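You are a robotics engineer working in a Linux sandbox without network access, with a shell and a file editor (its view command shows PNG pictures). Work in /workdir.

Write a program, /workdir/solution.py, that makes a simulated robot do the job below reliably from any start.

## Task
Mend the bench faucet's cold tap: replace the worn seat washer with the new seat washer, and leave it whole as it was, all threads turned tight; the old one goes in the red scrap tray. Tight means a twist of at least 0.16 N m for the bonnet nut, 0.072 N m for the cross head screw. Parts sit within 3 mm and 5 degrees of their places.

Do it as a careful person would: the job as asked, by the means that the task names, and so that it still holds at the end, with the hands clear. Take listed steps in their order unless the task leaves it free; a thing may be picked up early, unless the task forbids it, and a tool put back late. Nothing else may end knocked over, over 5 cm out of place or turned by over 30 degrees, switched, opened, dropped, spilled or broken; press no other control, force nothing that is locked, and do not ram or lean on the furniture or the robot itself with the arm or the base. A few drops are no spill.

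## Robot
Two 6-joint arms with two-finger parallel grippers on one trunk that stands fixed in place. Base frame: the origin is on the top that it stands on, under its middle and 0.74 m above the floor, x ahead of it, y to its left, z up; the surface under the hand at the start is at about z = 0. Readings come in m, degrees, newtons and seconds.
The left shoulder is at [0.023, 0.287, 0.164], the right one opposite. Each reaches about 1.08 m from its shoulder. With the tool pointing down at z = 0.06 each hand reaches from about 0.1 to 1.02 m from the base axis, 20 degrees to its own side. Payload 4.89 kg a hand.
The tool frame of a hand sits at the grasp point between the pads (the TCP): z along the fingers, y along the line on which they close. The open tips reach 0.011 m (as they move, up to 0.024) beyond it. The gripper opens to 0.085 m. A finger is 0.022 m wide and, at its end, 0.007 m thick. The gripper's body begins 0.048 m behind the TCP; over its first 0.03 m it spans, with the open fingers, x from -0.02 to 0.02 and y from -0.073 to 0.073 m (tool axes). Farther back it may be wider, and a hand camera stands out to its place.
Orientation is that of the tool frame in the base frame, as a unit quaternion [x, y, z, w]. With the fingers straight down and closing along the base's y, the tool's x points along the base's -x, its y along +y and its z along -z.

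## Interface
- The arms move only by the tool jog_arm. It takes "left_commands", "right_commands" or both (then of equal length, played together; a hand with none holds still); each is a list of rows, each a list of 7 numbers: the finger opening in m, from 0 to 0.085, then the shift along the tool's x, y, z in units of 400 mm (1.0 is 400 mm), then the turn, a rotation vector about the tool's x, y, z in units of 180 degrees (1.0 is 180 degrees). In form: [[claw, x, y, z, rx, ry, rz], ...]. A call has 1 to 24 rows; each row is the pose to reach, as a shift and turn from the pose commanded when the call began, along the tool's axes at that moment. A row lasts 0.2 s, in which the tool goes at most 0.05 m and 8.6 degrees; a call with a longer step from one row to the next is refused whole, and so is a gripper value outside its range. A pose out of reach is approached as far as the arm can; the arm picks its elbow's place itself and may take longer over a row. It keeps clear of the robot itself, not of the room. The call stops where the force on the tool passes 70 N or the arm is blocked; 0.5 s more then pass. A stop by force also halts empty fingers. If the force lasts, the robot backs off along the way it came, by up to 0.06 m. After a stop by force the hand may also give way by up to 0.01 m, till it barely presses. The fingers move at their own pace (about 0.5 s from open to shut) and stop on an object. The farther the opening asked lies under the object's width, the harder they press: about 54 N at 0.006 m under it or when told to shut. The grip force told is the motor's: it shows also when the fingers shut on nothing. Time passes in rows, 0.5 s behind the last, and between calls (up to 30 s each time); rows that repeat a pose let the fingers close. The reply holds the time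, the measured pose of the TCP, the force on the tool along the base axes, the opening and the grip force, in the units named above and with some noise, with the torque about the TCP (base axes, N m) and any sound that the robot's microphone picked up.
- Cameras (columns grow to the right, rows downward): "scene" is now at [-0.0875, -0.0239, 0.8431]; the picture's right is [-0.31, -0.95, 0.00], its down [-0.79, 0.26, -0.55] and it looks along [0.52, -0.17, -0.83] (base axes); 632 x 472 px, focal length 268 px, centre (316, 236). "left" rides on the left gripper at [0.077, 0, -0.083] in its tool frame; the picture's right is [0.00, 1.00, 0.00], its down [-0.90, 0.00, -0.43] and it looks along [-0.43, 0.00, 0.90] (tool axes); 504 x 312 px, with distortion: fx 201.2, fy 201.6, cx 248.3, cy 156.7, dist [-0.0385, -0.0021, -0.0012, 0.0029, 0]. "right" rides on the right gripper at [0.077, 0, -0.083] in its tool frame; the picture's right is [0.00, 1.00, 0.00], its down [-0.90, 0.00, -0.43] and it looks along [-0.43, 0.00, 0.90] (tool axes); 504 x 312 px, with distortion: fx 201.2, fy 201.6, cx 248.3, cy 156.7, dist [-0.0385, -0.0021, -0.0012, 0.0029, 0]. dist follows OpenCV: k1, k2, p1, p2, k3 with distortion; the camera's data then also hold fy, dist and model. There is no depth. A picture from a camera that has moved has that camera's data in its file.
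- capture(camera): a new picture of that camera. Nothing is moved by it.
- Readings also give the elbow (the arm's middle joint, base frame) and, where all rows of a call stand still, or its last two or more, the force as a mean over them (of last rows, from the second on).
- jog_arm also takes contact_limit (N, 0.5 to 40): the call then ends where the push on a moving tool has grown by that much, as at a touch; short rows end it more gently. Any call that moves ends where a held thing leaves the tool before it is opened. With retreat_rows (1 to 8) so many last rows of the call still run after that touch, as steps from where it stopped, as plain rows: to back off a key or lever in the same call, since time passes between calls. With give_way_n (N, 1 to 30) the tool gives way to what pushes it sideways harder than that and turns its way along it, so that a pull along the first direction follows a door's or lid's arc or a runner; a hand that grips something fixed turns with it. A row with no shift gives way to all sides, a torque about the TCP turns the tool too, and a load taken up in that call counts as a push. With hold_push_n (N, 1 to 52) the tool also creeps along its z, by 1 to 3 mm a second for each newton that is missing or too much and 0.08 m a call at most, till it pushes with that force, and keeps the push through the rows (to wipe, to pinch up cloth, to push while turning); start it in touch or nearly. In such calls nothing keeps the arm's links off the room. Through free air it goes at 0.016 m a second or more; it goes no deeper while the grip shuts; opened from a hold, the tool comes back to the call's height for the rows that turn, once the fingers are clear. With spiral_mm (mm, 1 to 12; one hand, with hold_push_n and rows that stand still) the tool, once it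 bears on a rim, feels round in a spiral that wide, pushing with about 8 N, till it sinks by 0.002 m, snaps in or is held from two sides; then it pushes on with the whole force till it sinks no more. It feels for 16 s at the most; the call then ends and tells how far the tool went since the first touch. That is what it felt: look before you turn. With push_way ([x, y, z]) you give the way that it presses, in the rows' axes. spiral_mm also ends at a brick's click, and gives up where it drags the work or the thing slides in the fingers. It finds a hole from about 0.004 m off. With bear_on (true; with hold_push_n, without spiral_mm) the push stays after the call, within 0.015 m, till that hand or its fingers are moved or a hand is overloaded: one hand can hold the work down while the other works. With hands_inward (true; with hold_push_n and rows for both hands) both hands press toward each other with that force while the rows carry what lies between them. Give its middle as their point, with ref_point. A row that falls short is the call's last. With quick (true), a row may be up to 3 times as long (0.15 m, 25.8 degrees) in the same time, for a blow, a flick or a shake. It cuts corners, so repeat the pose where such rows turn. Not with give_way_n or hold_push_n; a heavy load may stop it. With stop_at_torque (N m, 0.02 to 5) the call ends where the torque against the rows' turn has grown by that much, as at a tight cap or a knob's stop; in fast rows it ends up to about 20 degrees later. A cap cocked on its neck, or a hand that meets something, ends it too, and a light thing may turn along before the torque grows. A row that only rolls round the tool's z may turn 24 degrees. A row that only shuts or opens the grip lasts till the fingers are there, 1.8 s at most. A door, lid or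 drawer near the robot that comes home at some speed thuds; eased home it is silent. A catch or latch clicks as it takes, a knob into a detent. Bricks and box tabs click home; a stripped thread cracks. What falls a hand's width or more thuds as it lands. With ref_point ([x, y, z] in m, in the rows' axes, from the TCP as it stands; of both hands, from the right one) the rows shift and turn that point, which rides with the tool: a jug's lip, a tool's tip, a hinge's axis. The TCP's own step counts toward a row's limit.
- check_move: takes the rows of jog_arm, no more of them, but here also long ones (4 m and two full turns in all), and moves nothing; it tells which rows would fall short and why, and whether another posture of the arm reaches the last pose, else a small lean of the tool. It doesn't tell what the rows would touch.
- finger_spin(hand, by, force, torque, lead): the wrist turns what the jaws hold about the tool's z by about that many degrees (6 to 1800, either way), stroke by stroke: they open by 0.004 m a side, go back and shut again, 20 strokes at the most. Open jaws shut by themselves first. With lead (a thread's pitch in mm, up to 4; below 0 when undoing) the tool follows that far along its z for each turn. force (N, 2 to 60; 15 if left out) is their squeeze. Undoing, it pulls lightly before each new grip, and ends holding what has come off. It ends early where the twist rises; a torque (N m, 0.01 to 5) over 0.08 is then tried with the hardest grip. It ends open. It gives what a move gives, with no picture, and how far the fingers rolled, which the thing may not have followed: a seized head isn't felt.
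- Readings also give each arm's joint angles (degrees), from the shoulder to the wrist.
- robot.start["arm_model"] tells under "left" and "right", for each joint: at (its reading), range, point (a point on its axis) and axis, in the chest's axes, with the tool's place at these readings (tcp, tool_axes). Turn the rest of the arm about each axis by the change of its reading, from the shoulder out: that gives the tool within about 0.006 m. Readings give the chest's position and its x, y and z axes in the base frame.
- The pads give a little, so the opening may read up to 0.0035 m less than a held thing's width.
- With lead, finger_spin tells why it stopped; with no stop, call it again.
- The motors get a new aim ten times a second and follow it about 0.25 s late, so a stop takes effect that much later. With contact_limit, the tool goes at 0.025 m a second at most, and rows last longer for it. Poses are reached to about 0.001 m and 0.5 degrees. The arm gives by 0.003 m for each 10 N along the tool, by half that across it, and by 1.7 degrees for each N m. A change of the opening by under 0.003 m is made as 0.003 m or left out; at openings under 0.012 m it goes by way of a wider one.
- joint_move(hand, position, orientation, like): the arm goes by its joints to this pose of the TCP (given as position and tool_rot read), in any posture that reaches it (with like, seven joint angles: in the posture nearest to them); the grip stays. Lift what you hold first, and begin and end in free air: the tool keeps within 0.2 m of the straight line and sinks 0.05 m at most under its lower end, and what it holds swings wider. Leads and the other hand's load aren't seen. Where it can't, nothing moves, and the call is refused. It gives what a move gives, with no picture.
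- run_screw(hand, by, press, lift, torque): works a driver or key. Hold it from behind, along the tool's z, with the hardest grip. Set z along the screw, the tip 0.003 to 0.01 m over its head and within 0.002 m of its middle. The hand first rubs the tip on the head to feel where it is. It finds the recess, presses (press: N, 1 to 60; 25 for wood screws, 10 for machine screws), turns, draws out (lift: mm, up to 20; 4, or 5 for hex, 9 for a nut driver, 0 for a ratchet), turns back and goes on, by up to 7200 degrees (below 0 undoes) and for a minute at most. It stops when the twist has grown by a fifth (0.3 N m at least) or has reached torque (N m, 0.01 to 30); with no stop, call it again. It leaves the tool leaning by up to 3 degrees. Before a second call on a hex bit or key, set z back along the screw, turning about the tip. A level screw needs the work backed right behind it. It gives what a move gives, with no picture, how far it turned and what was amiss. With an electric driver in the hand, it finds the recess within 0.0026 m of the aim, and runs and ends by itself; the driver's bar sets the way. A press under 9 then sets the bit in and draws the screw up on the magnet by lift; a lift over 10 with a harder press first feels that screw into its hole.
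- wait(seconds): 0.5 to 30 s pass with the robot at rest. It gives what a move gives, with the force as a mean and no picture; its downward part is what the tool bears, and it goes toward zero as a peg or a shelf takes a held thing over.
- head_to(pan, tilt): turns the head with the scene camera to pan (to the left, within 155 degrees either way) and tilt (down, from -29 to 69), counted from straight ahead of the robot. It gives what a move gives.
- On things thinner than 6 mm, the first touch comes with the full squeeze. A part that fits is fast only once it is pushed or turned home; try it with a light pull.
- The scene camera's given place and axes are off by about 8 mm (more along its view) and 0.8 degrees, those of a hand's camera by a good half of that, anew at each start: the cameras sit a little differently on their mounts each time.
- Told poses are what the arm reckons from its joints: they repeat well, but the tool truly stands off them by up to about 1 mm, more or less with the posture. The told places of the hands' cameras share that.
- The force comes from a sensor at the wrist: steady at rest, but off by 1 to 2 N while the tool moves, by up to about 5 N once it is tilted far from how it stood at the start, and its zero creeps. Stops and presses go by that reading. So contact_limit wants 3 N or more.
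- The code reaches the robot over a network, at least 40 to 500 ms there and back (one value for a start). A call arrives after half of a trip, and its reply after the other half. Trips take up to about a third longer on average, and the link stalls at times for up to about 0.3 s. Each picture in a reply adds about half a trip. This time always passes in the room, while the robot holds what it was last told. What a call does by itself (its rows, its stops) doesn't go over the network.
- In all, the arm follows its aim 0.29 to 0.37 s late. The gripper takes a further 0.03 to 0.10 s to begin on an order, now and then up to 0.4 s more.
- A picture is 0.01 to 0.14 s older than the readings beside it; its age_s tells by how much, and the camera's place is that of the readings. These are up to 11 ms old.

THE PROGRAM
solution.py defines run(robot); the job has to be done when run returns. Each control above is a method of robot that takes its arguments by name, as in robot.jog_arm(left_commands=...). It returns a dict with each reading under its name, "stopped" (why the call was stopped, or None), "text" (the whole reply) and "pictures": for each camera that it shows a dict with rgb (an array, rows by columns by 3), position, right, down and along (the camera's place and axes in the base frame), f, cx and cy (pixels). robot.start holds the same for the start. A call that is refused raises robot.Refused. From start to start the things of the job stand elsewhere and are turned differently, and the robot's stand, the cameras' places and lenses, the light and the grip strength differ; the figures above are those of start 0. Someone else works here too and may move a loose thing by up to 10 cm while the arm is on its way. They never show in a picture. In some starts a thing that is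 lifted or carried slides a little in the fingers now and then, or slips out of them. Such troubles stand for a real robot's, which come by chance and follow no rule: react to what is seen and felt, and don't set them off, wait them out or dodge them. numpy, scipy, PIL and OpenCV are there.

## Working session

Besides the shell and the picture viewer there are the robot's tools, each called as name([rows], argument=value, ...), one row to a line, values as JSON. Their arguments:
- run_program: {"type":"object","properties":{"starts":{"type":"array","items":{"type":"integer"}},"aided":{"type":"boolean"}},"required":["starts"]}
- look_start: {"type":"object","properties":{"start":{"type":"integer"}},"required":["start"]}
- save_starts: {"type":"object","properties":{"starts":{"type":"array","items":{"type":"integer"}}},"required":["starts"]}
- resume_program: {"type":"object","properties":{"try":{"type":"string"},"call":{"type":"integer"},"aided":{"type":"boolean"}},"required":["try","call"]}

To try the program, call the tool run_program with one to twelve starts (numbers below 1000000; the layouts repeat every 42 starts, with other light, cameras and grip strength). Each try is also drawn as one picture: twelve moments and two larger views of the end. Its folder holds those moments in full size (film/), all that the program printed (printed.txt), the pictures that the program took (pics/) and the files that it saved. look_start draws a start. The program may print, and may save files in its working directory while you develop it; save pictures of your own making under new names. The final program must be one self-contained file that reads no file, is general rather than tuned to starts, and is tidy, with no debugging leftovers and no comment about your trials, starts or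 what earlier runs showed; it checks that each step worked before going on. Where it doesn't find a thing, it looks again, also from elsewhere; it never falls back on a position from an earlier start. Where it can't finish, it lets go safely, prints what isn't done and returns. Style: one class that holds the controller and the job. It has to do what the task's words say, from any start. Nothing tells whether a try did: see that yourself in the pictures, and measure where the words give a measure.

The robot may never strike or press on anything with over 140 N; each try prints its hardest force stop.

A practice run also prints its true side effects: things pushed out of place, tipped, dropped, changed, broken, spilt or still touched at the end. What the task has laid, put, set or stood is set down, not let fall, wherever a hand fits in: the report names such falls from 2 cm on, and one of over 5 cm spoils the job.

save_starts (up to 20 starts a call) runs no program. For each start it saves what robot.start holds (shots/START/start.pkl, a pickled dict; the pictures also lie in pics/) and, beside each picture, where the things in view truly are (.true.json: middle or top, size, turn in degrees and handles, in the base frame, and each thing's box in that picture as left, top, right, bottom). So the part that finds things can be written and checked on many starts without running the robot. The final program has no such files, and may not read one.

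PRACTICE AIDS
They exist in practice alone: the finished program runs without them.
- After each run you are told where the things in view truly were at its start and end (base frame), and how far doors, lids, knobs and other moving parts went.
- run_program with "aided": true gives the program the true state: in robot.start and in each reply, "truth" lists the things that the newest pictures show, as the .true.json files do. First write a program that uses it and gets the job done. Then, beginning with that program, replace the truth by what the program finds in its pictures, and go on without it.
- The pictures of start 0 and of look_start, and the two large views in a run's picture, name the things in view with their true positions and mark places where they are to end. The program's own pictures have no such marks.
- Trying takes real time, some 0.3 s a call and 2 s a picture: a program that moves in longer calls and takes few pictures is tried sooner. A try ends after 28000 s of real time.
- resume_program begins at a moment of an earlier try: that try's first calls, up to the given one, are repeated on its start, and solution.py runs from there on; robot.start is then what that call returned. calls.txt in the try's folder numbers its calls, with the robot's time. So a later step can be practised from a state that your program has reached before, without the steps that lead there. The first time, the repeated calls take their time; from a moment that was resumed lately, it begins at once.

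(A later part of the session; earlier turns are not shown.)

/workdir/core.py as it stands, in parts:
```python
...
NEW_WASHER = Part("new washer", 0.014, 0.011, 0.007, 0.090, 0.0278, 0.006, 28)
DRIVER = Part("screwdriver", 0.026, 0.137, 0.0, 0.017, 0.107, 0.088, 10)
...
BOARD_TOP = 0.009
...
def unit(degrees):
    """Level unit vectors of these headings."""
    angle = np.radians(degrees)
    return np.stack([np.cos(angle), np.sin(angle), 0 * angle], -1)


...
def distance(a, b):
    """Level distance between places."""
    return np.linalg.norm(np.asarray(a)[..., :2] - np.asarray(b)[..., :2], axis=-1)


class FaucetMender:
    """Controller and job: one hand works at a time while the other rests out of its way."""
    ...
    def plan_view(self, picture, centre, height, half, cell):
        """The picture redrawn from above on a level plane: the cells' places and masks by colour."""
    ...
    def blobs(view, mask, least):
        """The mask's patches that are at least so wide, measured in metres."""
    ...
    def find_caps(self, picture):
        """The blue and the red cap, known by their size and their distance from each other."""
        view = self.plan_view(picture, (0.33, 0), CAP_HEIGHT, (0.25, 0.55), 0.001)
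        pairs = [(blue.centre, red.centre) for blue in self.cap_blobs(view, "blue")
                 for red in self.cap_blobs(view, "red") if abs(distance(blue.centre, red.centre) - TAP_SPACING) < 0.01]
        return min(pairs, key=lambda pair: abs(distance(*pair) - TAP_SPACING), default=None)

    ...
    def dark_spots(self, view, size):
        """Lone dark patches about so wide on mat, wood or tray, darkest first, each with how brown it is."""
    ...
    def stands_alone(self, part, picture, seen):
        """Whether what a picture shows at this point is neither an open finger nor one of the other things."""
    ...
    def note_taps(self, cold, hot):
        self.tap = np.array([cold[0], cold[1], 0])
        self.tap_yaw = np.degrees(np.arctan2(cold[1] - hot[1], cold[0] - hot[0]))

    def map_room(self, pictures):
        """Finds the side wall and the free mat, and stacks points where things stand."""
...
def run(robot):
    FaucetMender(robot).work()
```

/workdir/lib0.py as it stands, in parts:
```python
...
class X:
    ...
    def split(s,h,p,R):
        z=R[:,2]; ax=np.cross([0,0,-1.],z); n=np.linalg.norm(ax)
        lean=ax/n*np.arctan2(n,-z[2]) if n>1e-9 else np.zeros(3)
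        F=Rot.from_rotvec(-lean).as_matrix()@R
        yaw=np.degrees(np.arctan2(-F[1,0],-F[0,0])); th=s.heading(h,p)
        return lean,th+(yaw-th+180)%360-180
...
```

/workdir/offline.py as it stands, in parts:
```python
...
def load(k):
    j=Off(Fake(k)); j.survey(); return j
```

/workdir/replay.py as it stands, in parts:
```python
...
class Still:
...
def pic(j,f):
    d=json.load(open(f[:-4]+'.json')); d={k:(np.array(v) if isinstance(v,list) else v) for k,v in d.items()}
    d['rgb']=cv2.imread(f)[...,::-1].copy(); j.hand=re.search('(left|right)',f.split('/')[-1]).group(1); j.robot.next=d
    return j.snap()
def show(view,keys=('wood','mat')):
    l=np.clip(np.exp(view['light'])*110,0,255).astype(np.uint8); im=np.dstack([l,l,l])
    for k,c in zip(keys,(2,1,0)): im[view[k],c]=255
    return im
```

run_program(starts=[15,18,22,23,25,28,33,34,36,37,39,41], aided=true)

```text
start 15: the program ran to its end; ended at 1088 s after 616 calls; force stops 0; side effects: none; picture: runs/047_start15/film.png
truly, at the start (base frame, m): bench faucet middle [0.2, -0.015, 0.077], turned -83.0 degrees; fluted cold handle middle [0.235, -0.062, 0.116], turned -83.0 degrees; blue button cap middle [0.235, -0.062, 0.144], turned -83.0 degrees; scrap top [0.245, -0.288, 0.004], turned -114.0 degrees; faucet leaflet middle [0.581, -0.002, 0.133], turned -90.0 degrees; short cross screwdriver middle [0.361, 0.291, 0.086], turned -90.0 degrees; red shop towel middle [0.273, -0.574, 0.018], its own corners [[0.229, -0.565, 0.001], [0.193, -0.632, 0.015], [0.312, -0.722, 0.003], [0.291, -0.447, 0.001]], 33% lying open
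truly, at the end (base frame, m): bench faucet middle [0.2, -0.015, 0.077], turned -83.0 degrees; new seat washer middle [0.235, -0.062, 0.096], turned -46.0 degrees; fluted cold handle middle [0.235, -0.062, 0.116], turned -83.0 degrees; blue button cap middle [0.235, -0.062, 0.144], turned -83.0 degrees; scrap top [0.245, -0.288, 0.004], turned -114.0 degrees; red scrap tray middle [0.245, -0.288, 0.011], turned -114.0 degrees
The cold tap has its new washer and is whole again.

start 18: the program ran to its end; ended at 1187 s after 587 calls; force stops 0; side effects: none; picture: runs/047_start18/film.png
truly, at the start (base frame, m): bench faucet middle [0.288, -0.182, 0.077], turned -124.0 degrees; fluted cold handle middle [0.283, -0.24, 0.116], turned -124.0 degrees; blue button cap middle [0.283, -0.24, 0.144], turned -124.0 degrees; scrap top [0.345, -0.46, 0.004], turned -91.0 degrees; faucet leaflet middle [0.625, -0.16, 0.133], turned -90.0 degrees; short cross screwdriver middle [0.347, 0.126, 0.086], turned -101.0 degrees; red shop towel middle [0.323, -0.724, 0.018], its own corners [[0.279, -0.715, 0.001], [0.244, -0.782, 0.015], [0.362, -0.872, 0.003], [0.341, -0.597, 0.001]], 33% lying open; red scrap tray middle [0.345, -0.46, 0.011], turned -91.0 degrees; faucet parts board middle [0.291, 0.157, 0.03], turned -101.0 degrees
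truly, at the end (base frame, m): bench faucet middle [0.288, -0.182, 0.077], turned -124.0 degrees; new seat washer middle [0.283, -0.24, 0.096], turned -43.0 degrees; fluted cold handle middle [0.283, -0.24, 0.116], turned -124.0 degrees; blue button cap middle [0.283, -0.24, 0.144], turned -124.0 degrees; worn seat washer middle [0.344, -0.459, 0.01], turned 145.0 degrees; scrap top [0.345, -0.46, 0.004], turned -91.0 degrees; faucet leaflet middle [0.625, -0.16, 0.133], turned -90.0 degrees; red scrap tray middle [0.345, -0.46, 0.011], turned -91.0 degrees
The cold tap has its new washer and is whole again.

start 22: the program ran to its end; ended at 1165 s after 587 calls; force stops 0; side effects: none; picture: runs/047_start22/film.png
truly, at the start (base frame, m): bench faucet middle [0.26, -0.137, 0.077], turned -52.0 degrees; new seat washer middle [0.214, 0.115, 0.015], turned -72.0 degrees; fluted cold handle middle [0.315, -0.159, 0.116], turned -52.0 degrees; blue button cap middle [0.315, -0.159, 0.144], turned -52.0 degrees; scrap top [0.32, -0.429, 0.004], turned -100.0 degrees; faucet leaflet middle [0.616, -0.133, 0.133], turned -92.0 degrees; short cross screwdriver middle [0.399, 0.18, 0.086], turned -83.0 degrees; red scrap tray middle [0.32, -0.429, 0.011], turned -100.0 degrees; red shop towel middle [0.323, -0.674, 0.018], its own corners [[0.279, -0.665, 0.001], [0.243, -0.732, 0.015], [0.362, -0.822, 0.003], [0.341, -0.547, 0.001]], 33% lying open
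truly, at the end (base frame, m): bench faucet middle [0.26, -0.137, 0.077], turned -52.0 degrees; new seat washer middle [0.315, -0.159, 0.096], turned 106.0 degrees; fluted cold handle middle [0.314, -0.159, 0.116], turned -52.0 degrees; blue button cap middle [0.314, -0.159, 0.144], turned -52.0 degrees; worn seat washer middle [0.32, -0.428, 0.01], turned -34.0 degrees; scrap top [0.32, -0.429, 0.004], turned -100.0 degrees; faucet leaflet middle [0.616, -0.133, 0.133], turned -92.0 degrees; red scrap tray middle [0.32, -0.429, 0.011], turned -100.0 degrees
The cold tap has its new washer and is whole again.

start 23: the program ran to its end; ended at 1004 s after 554 calls; force stops 0; side effects: none; picture: runs/047_start23/film.png
truly, at the start (base frame, m): bench faucet middle [0.258, 0.055, 0.077], turned -70.0 degrees; fluted cold handle middle [0.303, 0.017, 0.116], turned -70.0 degrees; blue button cap middle [0.303, 0.017, 0.144], turned -70.0 degrees; scrap top [0.336, -0.266, 0.004], turned -116.0 degrees; short cross screwdriver middle [0.428, 0.38, 0.086], turned -99.0 degrees; faucet leaflet middle [0.618, 0.029, 0.133], turned -87.0 degrees; faucet parts board middle [0.371, 0.409, 0.03], turned -99.0 degrees; red scrap tray middle [0.336, -0.266, 0.011], turned -116.0 degrees
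truly, at the end (base frame, m): bench faucet middle [0.258, 0.055, 0.077], turned -70.0 degrees; fluted cold handle middle [0.303, 0.017, 0.116], turned -71.0 degrees; blue button cap middle [0.303, 0.017, 0.144], turned -71.0 degrees; bonnet nut middle [0.302, 0.017, 0.099], turned 81.0 degrees; scrap top [0.336, -0.266, 0.004], turned -116.0 degrees; short cross screwdriver middle [0.429, 0.38, 0.086], turned -100.0 degrees; faucet parts board middle [0.371, 0.409, 0.03], turned -99.0 degrees; red shop towel middle [0.323, -0.524, 0.018], its own corners [[0.279, -0.515, 0.001], [0.243, -0.582, 0.015], [0.361, -0.673, 0.003], [0.341, -0.397, 0.001]], 33% lying open
The cold tap has its new washer and is whole again.

start 25: the program ran to its end; ended at 1009 s after 585 calls; force stops 0; side effects: none; picture: runs/047_start25/film.png
truly, at the start (base frame, m): bench faucet middle [0.245, 0.047, 0.077], turned -81.0 degrees; fluted cold handle middle [0.282, 0.001, 0.116], turned -81.0 degrees; blue button cap middle [0.282, 0.001, 0.144], turned -81.0 degrees; scrap top [0.317, -0.202, 0.004], turned -79.0 degrees; short cross screwdriver middle [0.425, 0.372, 0.086], turned -91.0 degrees; faucet leaflet middle [0.624, 0.019, 0.133], turned -91.0 degrees; faucet parts board middle [0.364, 0.392, 0.03], turned -91.0 degrees
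truly, at the end (base frame, m): bench faucet middle [0.245, 0.047, 0.077], turned -81.0 degrees; fluted cold handle middle [0.282, 0.001, 0.116], turned -80.0 degrees; blue button cap middle [0.282, 0.001, 0.144], turned -80.0 degrees; bonnet nut middle [0.282, 0.001, 0.099], turned 75.0 degrees; scrap top [0.317, -0.202, 0.004], turned -79.0 degrees; short cross screwdriver middle [0.425, 0.373, 0.086], turned -90.0 degrees; faucet parts board middle [0.363, 0.392, 0.03], turned -91.0 degrees; red shop towel middle [0.323, -0.524, 0.018], its own corners [[0.279, -0.515, 0.001], [0.243, -0.582, 0.015], [0.362, -0.672, 0.003], [0.341, -0.397, 0.001]], 33% lying open
The cold tap has its new washer and is whole again.

start 28: the program ran to its end; ended at 31 s after 30 calls; force stops 0; side effects: none; picture: runs/047_start28/film.png
truly, at the start (base frame, m): bench faucet middle [0.309, -0.161, 0.077], turned -66.0 degrees; fluted cold handle middle [0.356, -0.195, 0.116], turned -66.0 degrees; blue button cap middle [0.356, -0.195, 0.144], turned -66.0 degrees; scrap top [0.322, -0.485, 0.004], turned -83.0 degrees; short cross screwdriver middle [0.351, 0.159, 0.086], turned -93.0 degrees; faucet leaflet middle [0.62, -0.185, 0.133], turned -88.0 degrees; red scrap tray middle [0.322, -0.485, 0.011], turned -83.0 degrees
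truly, at the end (base frame, m): bench faucet middle [0.309, -0.161, 0.077], turned -66.0 degrees; new seat washer middle [0.188, 0.21, 0.015], turned 23.0 degrees; fluted cold handle middle [0.356, -0.195, 0.116], turned -66.0 degrees; blue button cap middle [0.356, -0.195, 0.144], turned -66.0 degrees; scrap top [0.322, -0.485, 0.004], turned -83.0 degrees; short cross screwdriver middle [0.351, 0.159, 0.086], turned -93.0 degrees; faucet leaflet middle [0.62, -0.185, 0.133], turned -88.0 degrees
Stopped: the new washer is not to be seen. Not done: survey the bench; lay the new washer ready; find the cold tap's axis; take off the cap; undo the screw and take off the handle; take off the bonnet nut; pull the cartridge; take out the worn washer; put the worn washer in the scrap tray; fit the new washer; fit the cartridge; fit and tighten the bonnet nut; fit the handle; tighten the screw; fit the cap; clear the hand.

start 33: the program ran to its end; ended at 1195 s after 563 calls; force stops 0; side effects: none; picture: runs/047_start33/film.png
truly, at the start (base frame, m): bench faucet middle [0.305, 0.141, 0.077], turned -89.0 degrees; new seat washer middle [0.25, 0.448, 0.015], turned -1.0 degrees; fluted cold handle middle [0.335, 0.091, 0.116], turned -89.0 degrees; blue button cap middle [0.335, 0.091, 0.144], turned -89.0 degrees; scrap top [0.312, -0.186, 0.004], turned -86.0 degrees; short cross screwdriver middle [0.422, 0.479, 0.086], turned -92.0 degrees; faucet parts board middle [0.361, 0.501, 0.03], turned -92.0 degrees; faucet leaflet middle [0.626, 0.116, 0.133], turned -89.0 degrees; red scrap tray middle [0.312, -0.186, 0.011], turned -86.0 degrees
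truly, at the end (base frame, m): bench faucet middle [0.305, 0.141, 0.077], turned -89.0 degrees; fluted cold handle middle [0.335, 0.091, 0.116], turned -89.0 degrees; blue button cap middle [0.335, 0.091, 0.144], turned -89.0 degrees; worn seat washer middle [0.314, -0.184, 0.01], turned -56.0 degrees; scrap top [0.313, -0.186, 0.004], turned -86.0 degrees; short cross screwdriver middle [0.423, 0.48, 0.086], turned -91.0 degrees; faucet leaflet middle [0.626, 0.116, 0.133], turned -89.0 degrees
The cold tap has its new washer and is whole again.

start 34: the program ran to its end; ended at 949 s after 547 calls; force stops 0; side effects: none; picture: runs/047_start34/film.png
truly, at the start (base frame, m): bench faucet middle [0.272, -0.058, 0.077], turned -50.0 degrees; fluted cold handle middle [0.327, -0.078, 0.116], turned -50.0 degrees; blue button cap middle [0.327, -0.078, 0.144], turned -50.0 degrees; scrap top [0.336, -0.368, 0.004], turned -66.0 degrees; short cross screwdriver middle [0.407, 0.28, 0.086], turned -81.0 degrees; faucet leaflet middle [0.625, -0.06, 0.133], turned -90.0 degrees; red scrap tray middle [0.336, -0.368, 0.011], turned -66.0 degrees
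truly, at the end (base frame, m): bench faucet middle [0.272, -0.058, 0.077], turned -50.0 degrees; fluted cold handle middle [0.327, -0.078, 0.116], turned -51.0 degrees; blue button cap middle [0.327, -0.078, 0.144], turned -51.0 degrees; worn seat washer middle [0.335, -0.368, 0.01], turned 19.0 degrees; scrap top [0.336, -0.368, 0.004], turned -66.0 degrees; short cross screwdriver middle [0.406, 0.281, 0.086], turned -81.0 degrees; faucet parts board middle [0.342, 0.291, 0.03], turned -80.0 degrees; red shop towel middle [0.323, -0.624, 0.018], its own corners [[0.279, -0.615, 0.001], [0.243, -0.682, 0.015], [0.362, -0.772, 0.003], [0.341, -0.497, 0.001]], 33% lying open
The cold tap has its new washer and is whole again.

start 36: the program ran to its end; ended at 1034 s after 571 calls; force stops 0; side effects: none; picture: runs/047_start36/film.png
truly, at the start (base frame, m): bench faucet middle [0.291, 0.151, 0.077], turned -63.0 degrees; fluted cold handle middle [0.34, 0.119, 0.116], turned -63.0 degrees; blue button cap middle [0.34, 0.119, 0.144], turned -63.0 degrees; scrap top [0.317, -0.157, 0.004], turned -121.0 degrees; short cross screwdriver middle [0.415, 0.443, 0.086], turned -92.0 degrees; faucet leaflet middle [0.623, 0.128, 0.133], turned -90.0 degrees; red scrap tray middle [0.317, -0.157, 0.011], turned -121.0 degrees; faucet parts board middle [0.354, 0.464, 0.03], turned -92.0 degrees
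truly, at the end (base frame, m): bench faucet middle [0.291, 0.151, 0.077], turned -63.0 degrees; fluted cold handle middle [0.34, 0.119, 0.116], turned -63.0 degrees; blue button cap middle [0.34, 0.119, 0.144], turned -63.0 degrees; bonnet nut middle [0.34, 0.119, 0.099], turned 96.0 degrees; worn seat washer middle [0.318, -0.157, 0.01], turned -53.0 degrees; scrap top [0.317, -0.157, 0.004], turned -121.0 degrees; short cross screwdriver middle [0.415, 0.441, 0.086], turned -92.0 degrees; faucet leaflet middle [0.623, 0.128, 0.133], turned -90.0 degrees; faucet parts board middle [0.354, 0.462, 0.03], turned -92.0 degrees
The cold tap has its new washer and is whole again.

start 37: the program ran to its end; ended at 992 s after 559 calls; force stops 0; side effects: none; picture: runs/047_start37/film.png
truly, at the start (base frame, m): bench faucet middle [0.377, -0.075, 0.077], turned -95.0 degrees; fluted cold handle middle [0.401, -0.128, 0.116], turned -95.0 degrees; blue button cap middle [0.401, -0.128, 0.144], turned -95.0 degrees; scrap top [0.294, -0.309, 0.004], turned -55.0 degrees; faucet leaflet middle [0.622, -0.044, 0.133], turned -91.0 degrees; red shop towel middle [0.323, -0.624, 0.018], its own corners [[0.279, -0.615, 0.001], [0.243, -0.682, 0.015], [0.362, -0.772, 0.003], [0.341, -0.497, 0.001]], 33% lying open; red scrap tray middle [0.294, -0.309, 0.011], turned -55.0 degrees; short cross screwdriver middle [0.341, 0.22, 0.086], turned -96.0 degrees
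truly, at the end (base frame, m): bench faucet middle [0.377, -0.075, 0.077], turned -95.0 degrees; new seat washer middle [0.401, -0.128, 0.096], turned 88.0 degrees; fluted cold handle middle [0.401, -0.128, 0.116], turned -95.0 degrees; blue button cap middle [0.401, -0.128, 0.144], turned -95.0 degrees; worn seat washer middle [0.308, -0.298, 0.01], turned 177.0 degrees; scrap top [0.294, -0.309, 0.004], turned -55.0 degrees; red scrap tray middle [0.294, -0.309, 0.011], turned -55.0 degrees
The cold tap has its new washer and is whole again.

start 39: the program ran to its end; ended at 962 s after 551 calls; force stops 0; side effects: none; picture: runs/047_start39/film.png
truly, at the start (base frame, m): bench faucet middle [0.355, 0.151, 0.077], turned -65.0 degrees; fluted cold handle middle [0.402, 0.117, 0.116], turned -65.0 degrees; blue button cap middle [0.402, 0.117, 0.144], turned -65.0 degrees; scrap top [0.297, -0.121, 0.004], turned -77.0 degrees; short cross screwdriver middle [0.371, 0.442, 0.086], turned -84.0 degrees; faucet leaflet middle [0.623, 0.097, 0.133], turned -91.0 degrees; faucet parts board middle [0.308, 0.455, 0.03], turned -84.0 degrees; red scrap tray middle [0.297, -0.121, 0.011], turned -77.0 degrees
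truly, at the end (base frame, m): bench faucet middle [0.355, 0.151, 0.077], turned -65.0 degrees; fluted cold handle middle [0.402, 0.116, 0.116], turned -65.0 degrees; blue button cap middle [0.402, 0.117, 0.144], turned -65.0 degrees; bonnet nut middle [0.402, 0.117, 0.099], turned 96.0 degrees; worn seat washer middle [0.297, -0.12, 0.01], turned -53.0 degrees; scrap top [0.297, -0.121, 0.004], turned -77.0 degrees; short cross screwdriver middle [0.368, 0.444, 0.086], turned -84.0 degrees; faucet parts board middle [0.305, 0.457, 0.03], turned -84.0 degrees; faucet leaflet middle [0.623, 0.097, 0.133], turned -91.0 degrees
The cold tap has its new washer and is whole again.

start 41: the program ran to its end; ended at 960 s after 552 calls; force stops 0; side effects: none; picture: runs/047_start41/film.png
truly, at the start (base frame, m): bench faucet middle [0.241, -0.141, 0.077], turned -120.0 degrees; new seat washer middle [0.196, 0.187, 0.015], turned 13.0 degrees; fluted cold handle middle [0.241, -0.2, 0.116], turned -120.0 degrees; blue button cap middle [0.241, -0.2, 0.144], turned -120.0 degrees; scrap top [0.318, -0.473, 0.004], turned -104.0 degrees; short cross screwdriver middle [0.384, 0.158, 0.086], turned -98.0 degrees; faucet leaflet middle [0.617, -0.17, 0.133], turned -94.0 degrees; red shop towel middle [0.323, -0.724, 0.018], its own corners [[0.279, -0.715, 0.001], [0.244, -0.782, 0.015], [0.362, -0.872, 0.003], [0.341, -0.597, 0.001]], 33% lying open; red scrap tray middle [0.318, -0.473, 0.011], turned -104.0 degrees
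truly, at the end (base frame, m): bench faucet middle [0.241, -0.141, 0.077], turned -120.0 degrees; new seat washer middle [0.241, -0.2, 0.096], turned -79.0 degrees; fluted cold handle middle [0.241, -0.199, 0.116], turned -121.0 degrees; blue button cap middle [0.241, -0.199, 0.144], turned -121.0 degrees; worn seat washer middle [0.317, -0.471, 0.01], turned 138.0 degrees; scrap top [0.318, -0.473, 0.004], turned -104.0 degrees; faucet leaflet middle [0.617, -0.17, 0.133], turned -94.0 degrees
The cold tap has its new washer and is whole again.
```

```bash
cd /workdir && cat runs/047_start28/x_log.txt | cut -c1-170; ls runs/047_start28/pics; grep -h "!!\|~moved" runs/047_*/x_log.txt | cut -c1-170 | head -40
```

```text
  1    2.8 l   339.8   250.2  399.5    0.1  11.8 F   0.8  -0.7   0.5 Tz -0.02 g 85.2  0N move<survey  
  2    5.6 r   339.7  -250.0  400.1    0.1  12.2 F   0.1  -1.1   0.7 Tz  0.00 g 85.2  0N move<survey  
  3 capture snap<survey
  4 capture snap<survey
   ~find_part new washer None true [0.188, 0.21, 0.015] tilt 0 yaw 23.0
   ~find_part new washer None true [0.188, 0.21, 0.015] tilt 0 yaw 23.0
  7    9.7 l   299.1    50.1  400.6    0.1  12.3 F   0.7   0.2   0.7 Tz  0.02 g 85.2  0N move<travel<search<locate<survey  
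  8 capture snap<search<locate<survey
   ~find_part new washer None true [0.188, 0.21, 0.015] tilt 0 yaw 23.0
 11   12.9 l   340.3   250.3  399.8   -0.5  12.3 F   0.5  -0.7   1.0 Tz -0.03 g 85.2  0N move<travel<search<locate<survey  
 12 capture snap<search<locate<survey
   ~find_part new washer None true [0.188, 0.21, 0.015] tilt 0 yaw 23.0
 15   15.4 l   400.9   199.7  399.5    0.0  12.0 F  -0.2   0.5   0.9 Tz  0.00 g 85.2  0N move<travel<search<locate<survey  
 16 capture snap<search<locate<survey
   ~find_part new washer None true [0.188, 0.21, 0.015] tilt 0 yaw 23.0
 19   19.2 l   363.2  -147.9  399.1    1.6  12.9 F  13.1   9.6  -1.3 Tz  0.86 g 84.4  0N move<travel<search<locate<survey  
 20 capture snap<search<locate<survey
   ~find_part new washer None true [0.188, 0.21, 0.015] tilt 0 yaw 23.0
 23   23.6 l   283.0   249.8  400.4   -0.6  11.8 F   0.5  -0.7   0.8 Tz  0.00 g 85.2  0N move<travel<search<locate<survey  
 24 capture snap<search<locate<survey
   ~find_part new washer None true [0.188, 0.21, 0.015] tilt 0 yaw 23.0
 27   27.2 l   460.2    -1.2  400.7   -0.6  11.8 F   0.8   0.7   0.8 Tz  0.04 g 85.2  0N move<travel<search<locate<survey  
 28 capture snap<search<locate<survey
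   ~find_part new washer None true [0.188, 0.21, 0.015] tilt 0 yaw 23.0
 29   29.4 l   460.1    -0.9  400.8   -0.6  11.8 F   0.6   0.7   0.9 Tz  0.04 g 85.2  0N set_fingers<let_go_safely  
 30   30.6 l   460.1    -0.9  400.9   -0.6  11.8 F   0.7   0.7   1.0 Tz  0.03 g 85.2  0N feel<let_go_safely  
000_left.json
000_left.png
000_right.json
000_right.png
000_scene.json
000_scene.png
004_right.json
004_right.png
005_left.json
005_left.png
009_left.json
009_left.png
014_left.json
014_left.png
018_left.json
018_left.png
023_left.json
023_left.png
027_left.json
027_left.png
032_left.json
032_left.png
   ~moved 314 bonnet nut [0.235, -0.062, 0.099] -> [0.359, 0.06, 0.013] yaw -83.0 37.0 tilt 0
   ~moved 326 new seat washer [0.367, -0.028, 0.006] -> [0.401, -0.051, 0.006] yaw -166.0 -168.0 tilt 0
   ~moved 327 new seat washer [0.401, -0.051, 0.006] -> [0.442, -0.079, 0.006] yaw -168.0 -151.0 tilt 0
   ~moved 490 cross head screw [0.379, -0.11, 0.042] -> [0.379, -0.11, 0.071] yaw 41.0 41.0 tilt 0
   ~moved 492 cross head screw [0.379, -0.11, 0.071] -> [0.379, -0.109, 0.226] yaw 41.0 41.0 tilt 0
   ~moved 493 cross head screw [0.379, -0.109, 0.226] -> [0.235, -0.061, 0.225] yaw 41.0 41.0 tilt 0
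   ~moved 494 cross head screw [0.235, -0.061, 0.225] -> [0.235, -0.061, 0.184] yaw 41.0 42.0 tilt 0
   ~moved 495 cross head screw [0.235, -0.061, 0.184] -> [0.235, -0.062, 0.138] yaw 42.0 42.0 tilt 0
   ~moved 457 cross head screw [0.43, -0.27, 0.042] -> [0.429, -0.27, 0.072] yaw 128.0 128.0 tilt 0
   ~moved 459 cross head screw [0.429, -0.27, 0.072] -> [0.43, -0.27, 0.227] yaw 128.0 128.0 tilt 0
   ~moved 460 cross head screw [0.43, -0.27, 0.227] -> [0.283, -0.24, 0.227] yaw 128.0 128.0 tilt 0
   ~moved 461 cross head screw [0.283, -0.24, 0.227] -> [0.282, -0.239, 0.184] yaw 128.0 128.0 tilt 0
   ~moved 462 cross head screw [0.282, -0.239, 0.184] -> [0.283, -0.24, 0.138] yaw 128.0 128.0 tilt 0
   ~moved 321 bonnet nut [0.315, -0.159, 0.099] -> [0.44, -0.369, 0.013] yaw -52.0 53.0 tilt 0
   ~moved 455 cross head screw [0.37, 0.01, 0.042] -> [0.37, 0.01, 0.072] yaw -31.0 -31.0 tilt 0
   ~moved 457 cross head screw [0.37, 0.01, 0.072] -> [0.37, 0.01, 0.227] yaw -31.0 -31.0 tilt 0
   ~moved 458 cross head screw [0.37, 0.01, 0.227] -> [0.314, -0.159, 0.227] yaw -31.0 -32.0 tilt 0
   ~moved 459 cross head screw [0.314, -0.159, 0.227] -> [0.314, -0.159, 0.185] yaw -32.0 -32.0 tilt 0
   ~moved 462 cross head screw [0.315, -0.16, 0.185] -> [0.314, -0.159, 0.138] yaw -31.0 -31.0 tilt 0
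   ~moved 419 cross head screw [0.34, -0.13, 0.042] -> [0.34, -0.13, 0.072] yaw 44.0 44.0 tilt 0
   ~moved 421 cross head screw [0.34, -0.13, 0.072] -> [0.34, -0.13, 0.227] yaw 44.0 44.0 tilt 0
   ~moved 422 cross head screw [0.34, -0.13, 0.227] -> [0.302, 0.017, 0.227] yaw 44.0 44.0 tilt 0
   ~moved 423 cross head screw [0.302, 0.017, 0.227] -> [0.302, 0.017, 0.185] yaw 44.0 44.0 tilt 0
   ~moved 424 cross head screw [0.302, 0.017, 0.185] -> [0.302, 0.017, 0.138] yaw 44.0 44.0 tilt 0
   ~moved 312 bonnet nut [0.282, 0.001, 0.099] -> [0.421, -0.08, 0.013] yaw -81.0 39.0 tilt 0
   ~moved 456 cross head screw [0.161, -0.09, 0.042] -> [0.16, -0.089, 0.072] yaw 25.0 25.0 tilt 0
   ~moved 458 cross head screw [0.16, -0.089, 0.072] -> [0.16, -0.089, 0.227] yaw 25.0 25.0 tilt 0
   ~moved 459 cross head screw [0.16, -0.089, 0.227] -> [0.281, 0.002, 0.227] yaw 25.0 24.0 tilt 0
   ~moved 460 cross head screw [0.281, 0.002, 0.227] -> [0.281, 0.002, 0.185] yaw 24.0 24.0 tilt 0
   ~moved 461 cross head screw [0.281, 0.002, 0.185] -> [0.282, 0.001, 0.138] yaw 24.0 24.0 tilt 0
   ~moved 428 cross head screw [0.44, -0.04, 0.042] -> [0.44, -0.04, 0.071] yaw 54.0 54.0 tilt 1
   ~moved 430 cross head screw [0.44, -0.04, 0.071] -> [0.44, -0.04, 0.227] yaw 54.0 54.0 tilt 0
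   ~moved 431 cross head screw [0.44, -0.04, 0.227] -> [0.335, 0.091, 0.226] yaw 54.0 54.0 tilt 0
   ~moved 432 cross head screw [0.335, 0.091, 0.226] -> [0.335, 0.091, 0.184] yaw 54.0 54.0 tilt 0
   ~moved 433 cross head screw [0.335, 0.091, 0.184] -> [0.335, 0.091, 0.138] yaw 54.0 54.0 tilt 0
   ~moved 423 cross head screw [0.36, 0.09, 0.042] -> [0.36, 0.09, 0.071] yaw 99.0 99.0 tilt 0
   ~moved 425 cross head screw [0.36, 0.09, 0.071] -> [0.36, 0.09, 0.226] yaw 99.0 99.0 tilt 0
   ~moved 426 cross head screw [0.36, 0.09, 0.226] -> [0.326, -0.078, 0.226] yaw 99.0 98.0 tilt 0
   ~moved 427 cross head screw [0.326, -0.078, 0.226] -> [0.327, -0.078, 0.184] yaw 98.0 98.0 tilt 0
   ~moved 428 cross head screw [0.327, -0.078, 0.184] -> [0.327, -0.079, 0.138] yaw 98.0 98.0 tilt 0
```

```bash
cd /workdir && python - <<'EOF'
import cv2,numpy as np
ims=[cv2.resize(cv2.imread(f'runs/047_start28/pics/{n}_left.png'),None,fx=1.6,fy=1.6,interpolation=cv2.INTER_CUBIC) for n in ('005','009','018','027')]
cv2.imwrite('v/a.png',np.vstack([np.hstack(ims[:2]),np.hstack(ims[2:])]))
EOF
```

```text
(no output)
```

View /workdir/v/a.png

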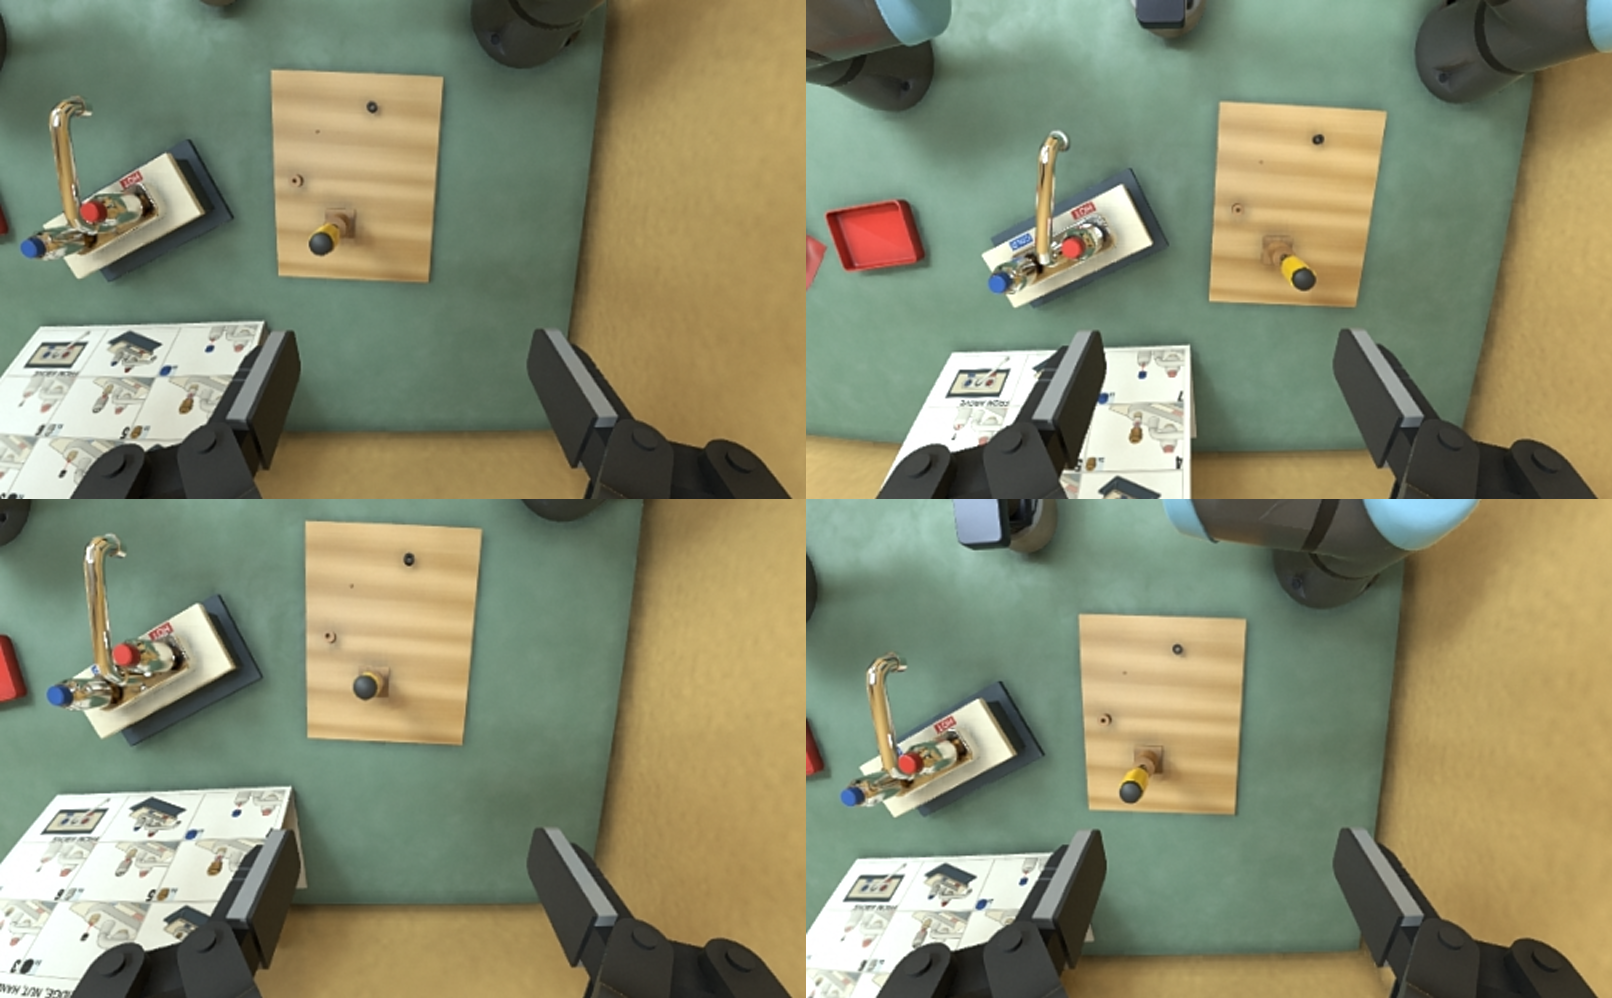

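```bash
cd /workdir && cat > v/sv.py <<'EOF'
import sys; sys.path.insert(0,'/workdir')
from replay import *
def survey(run):
    j=FaucetMender(Still())
    fs=sorted(glob.glob(run+'/pics/00[3-6]_*.png'))[:2]
    ps=[pic(j,f) for f in fs]
    f=lambda find,ps: next((s for s in map(find,ps) if s is not None),None)
    j.note_taps(*f(j.find_caps,ps)); j.tray=f(j.find_tray,ps); j.driver=f(j.find_driver,ps[::-1]); j.map_room(ps)
    return j,ps
if __name__=='__main__':
    j,ps=survey('runs/047_start28')
    print(j.tint,j.driver,j.tap)
    v=j.plan_view(ps[1],(0.188,0.21),0.01,0.2,0.001)
    for b,br in j.dark_spots(v,0.014): print(b,br,j.stands_alone(NEW_WASHER,ps[1],b.centre))
    d=j.room.data; print(d[distance(d,(0.188,0.21))<0.04][:10])
    L=ps[1]['layers']; print(np.percentile(L[55:160,180:260].reshape(-1,3),[1,10,50,90,99],axis=0))
    cv2.imwrite('v/a.png',cv2.resize(show(v),None,fx=2,fy=2))
EOF
python v/sv.py
```

```text
{'right': array([-0.1642, -0.1805,  4.4788], dtype=float32), 'left': array([-0.2064, -0.1493,  4.7295], dtype=float32)} [ 0.3642 -0.1538  0.105 ] [ 0.3579 -0.1893  0.    ]
Blob(centre=array([0.1906, 0.2129, 0.01  ]), short=0.015142135620117188, long=0.017970561981201172, angle=45.0, fill=0.770833368381355) 0.39080215 False
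[[0.17  0.18  0.027]
 [0.17  0.19  0.027]
 [0.17  0.2   0.027]
 [0.17  0.21  0.027]
 [0.17  0.22  0.027]
 [0.17  0.23  0.027]
 [0.17  0.24  0.027]
 [0.18  0.18  0.054]
 [0.18  0.19  0.054]
 [0.18  0.2   0.054]]
[[ 0.2059 -0.5324 -0.519 ]
 [ 0.3227 -0.2438  0.1394]
 [ 0.3424 -0.1596  0.3515]
 [ 0.3839 -0.1157  0.4563]
 [ 0.4766  0.0463  0.4894]]
```

```bash
cd /workdir && cat > v/sv2.py <<'EOF'
import sys,os; sys.path.insert(0,'/workdir')
from replay import *
from multiprocessing import Pool
L=pickle.load(open('layouts.pkl','rb'))
def one(run):
    fs=sorted(glob.glob(run+'/pics/004_right.png')+glob.glob(run+'/pics/005_left.png'))
    if len(fs)<2: return
    j=FaucetMender(Still()); ps=[pic(j,f) for f in fs]
    if abs(ps[1]['position'][2]-0.5)>0.03: return
    s=int(run.split('start')[1])
    out=[]
    caps=[j.find_caps(p) for p in ps]
    j.note_taps(*next(c for c in caps if c is not None))
    for p in ps[::-1]:
        v=j.plan_view(p,(0.33,0),DRIVER.foot+DRIVER.sight,(0.3,0.75),0.0015)
        w=j.plan_view(p,(0.33,0),BOARD_TOP,(0.3,0.75),0.003)
        mid=j.tap-0.051*unit(j.tap_yaw)
        out.append(' '.join('(%.2f %.2f a%.0f d%.2f w%.1f)'%(*b.centre[:2],b.short*b.long*1e4,distance(b.centre,mid),w['wood'][distance(w['places'],b.centre)<0.06].mean()) for b in j.blobs(v,v['yellow'],0.009) if b.short<0.045 and b.long<0.13))
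    return s,'%s caps %s L: %s | R: %s'%(run[5:],[c is not None for c in caps],*out)
if __name__=='__main__':
    runs={}
    for r in sorted(glob.glob('runs/0*_start*')):
        if os.path.exists(r+'/pics/005_left.png') and os.path.exists(r+'/pics/004_right.png'): runs[int(r.split('start')[1])]=r
    for r in sorted(filter(None,Pool(8).map(one,runs.values()))): print(r[1][:230])
EOF
python v/sv2.py
```

```text
037_start2 caps [True, True] L:  | R: (0.35 0.20 a23 d0.31 w1.0)
041_start7 caps [True, True] L:  | R: (0.36 0.22 a22 d0.33 w1.0)
047_start18 caps [True, False] L: (0.34 0.13 a4 d0.33 w0.9) | R: (0.34 0.13 a20 d0.33 w1.0)
037_start20 caps [True, True] L: (0.40 0.14 a6 d0.27 w0.9) | R: (0.41 0.14 a21 d0.28 w1.0)
047_start22 caps [True, True] L: (0.39 0.19 a3 d0.33 w0.9) | R: (0.40 0.18 a22 d0.32 w1.0)
037_start24 caps [True, True] L: (0.39 0.15 a5 d0.34 w0.9) | R: (0.39 0.15 a22 d0.33 w1.0)
046_start26 caps [False, True] L:  | R: (0.34 0.20 a23 d0.31 w1.0)
041_start27 caps [False, True] L: (0.37 0.14 a3 d0.28 w0.9) | R: (0.37 0.13 a19 d0.27 w1.0)
047_start28 caps [True, True] L: (0.36 -0.15 a1 d0.03 w0.2) | R: (0.35 0.18 a23 d0.32 w1.0)
046_start29 caps [True, True] L: (0.42 0.29 a8 d0.38 w0.9) | R: (0.42 0.29 a21 d0.38 w1.0)
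046_start30 caps [True, False] L: (0.32 0.12 a4 d0.31 w0.9) | R: (0.32 0.14 a21 d0.33 w1.0)
046_start35 caps [True, True] L: (0.41 0.47 a12 d0.36 w0.9) | R: 
047_start37 caps [True, True] L:  | R: (0.35 0.22 a23 d0.31 w1.0)
046_start38 caps [True, True] L: (0.35 0.29 a2 d0.31 w0.9) | R: (0.36 0.28 a11 d0.30 w1.0)
047_start41 caps [True, True] L: (0.38 0.16 a4 d0.34 w0.9) | R: (0.38 0.16 a23 d0.35 w1.0)
041_start43 caps [True, True] L: (0.39 0.22 a5 d0.28 w0.9) | R: (0.40 0.23 a25 d0.29 w1.0)
043_start44 caps [True, True] L:  | R: (0.35 0.23 a27 d0.33 w1.0)
043_start48 caps [True, False] L: (0.42 0.47 a14 d0.37 w0.9) | R: 
043_start50 caps [True, True] L:  | R: (0.38 0.26 a25 d0.30 w1.0)
046_start51 caps [True, True] L:  | R: (0.31 0.22 a23 d0.34 w1.0)
043_start55 caps [True, False] L: (0.40 0.20 a5 d0.37 w0.9) | R: (0.42 0.21 a25 d0.39 w1.0)
043_start56 caps [True, True] L:  | R: (0.37 0.24 a24 d0.27 w1.0)
043_start58 caps [True, True] L: (0.35 0.20 a2 d0.31 w0.9) | R: (0.36 0.18 a21 d0.29 w1.0)
```

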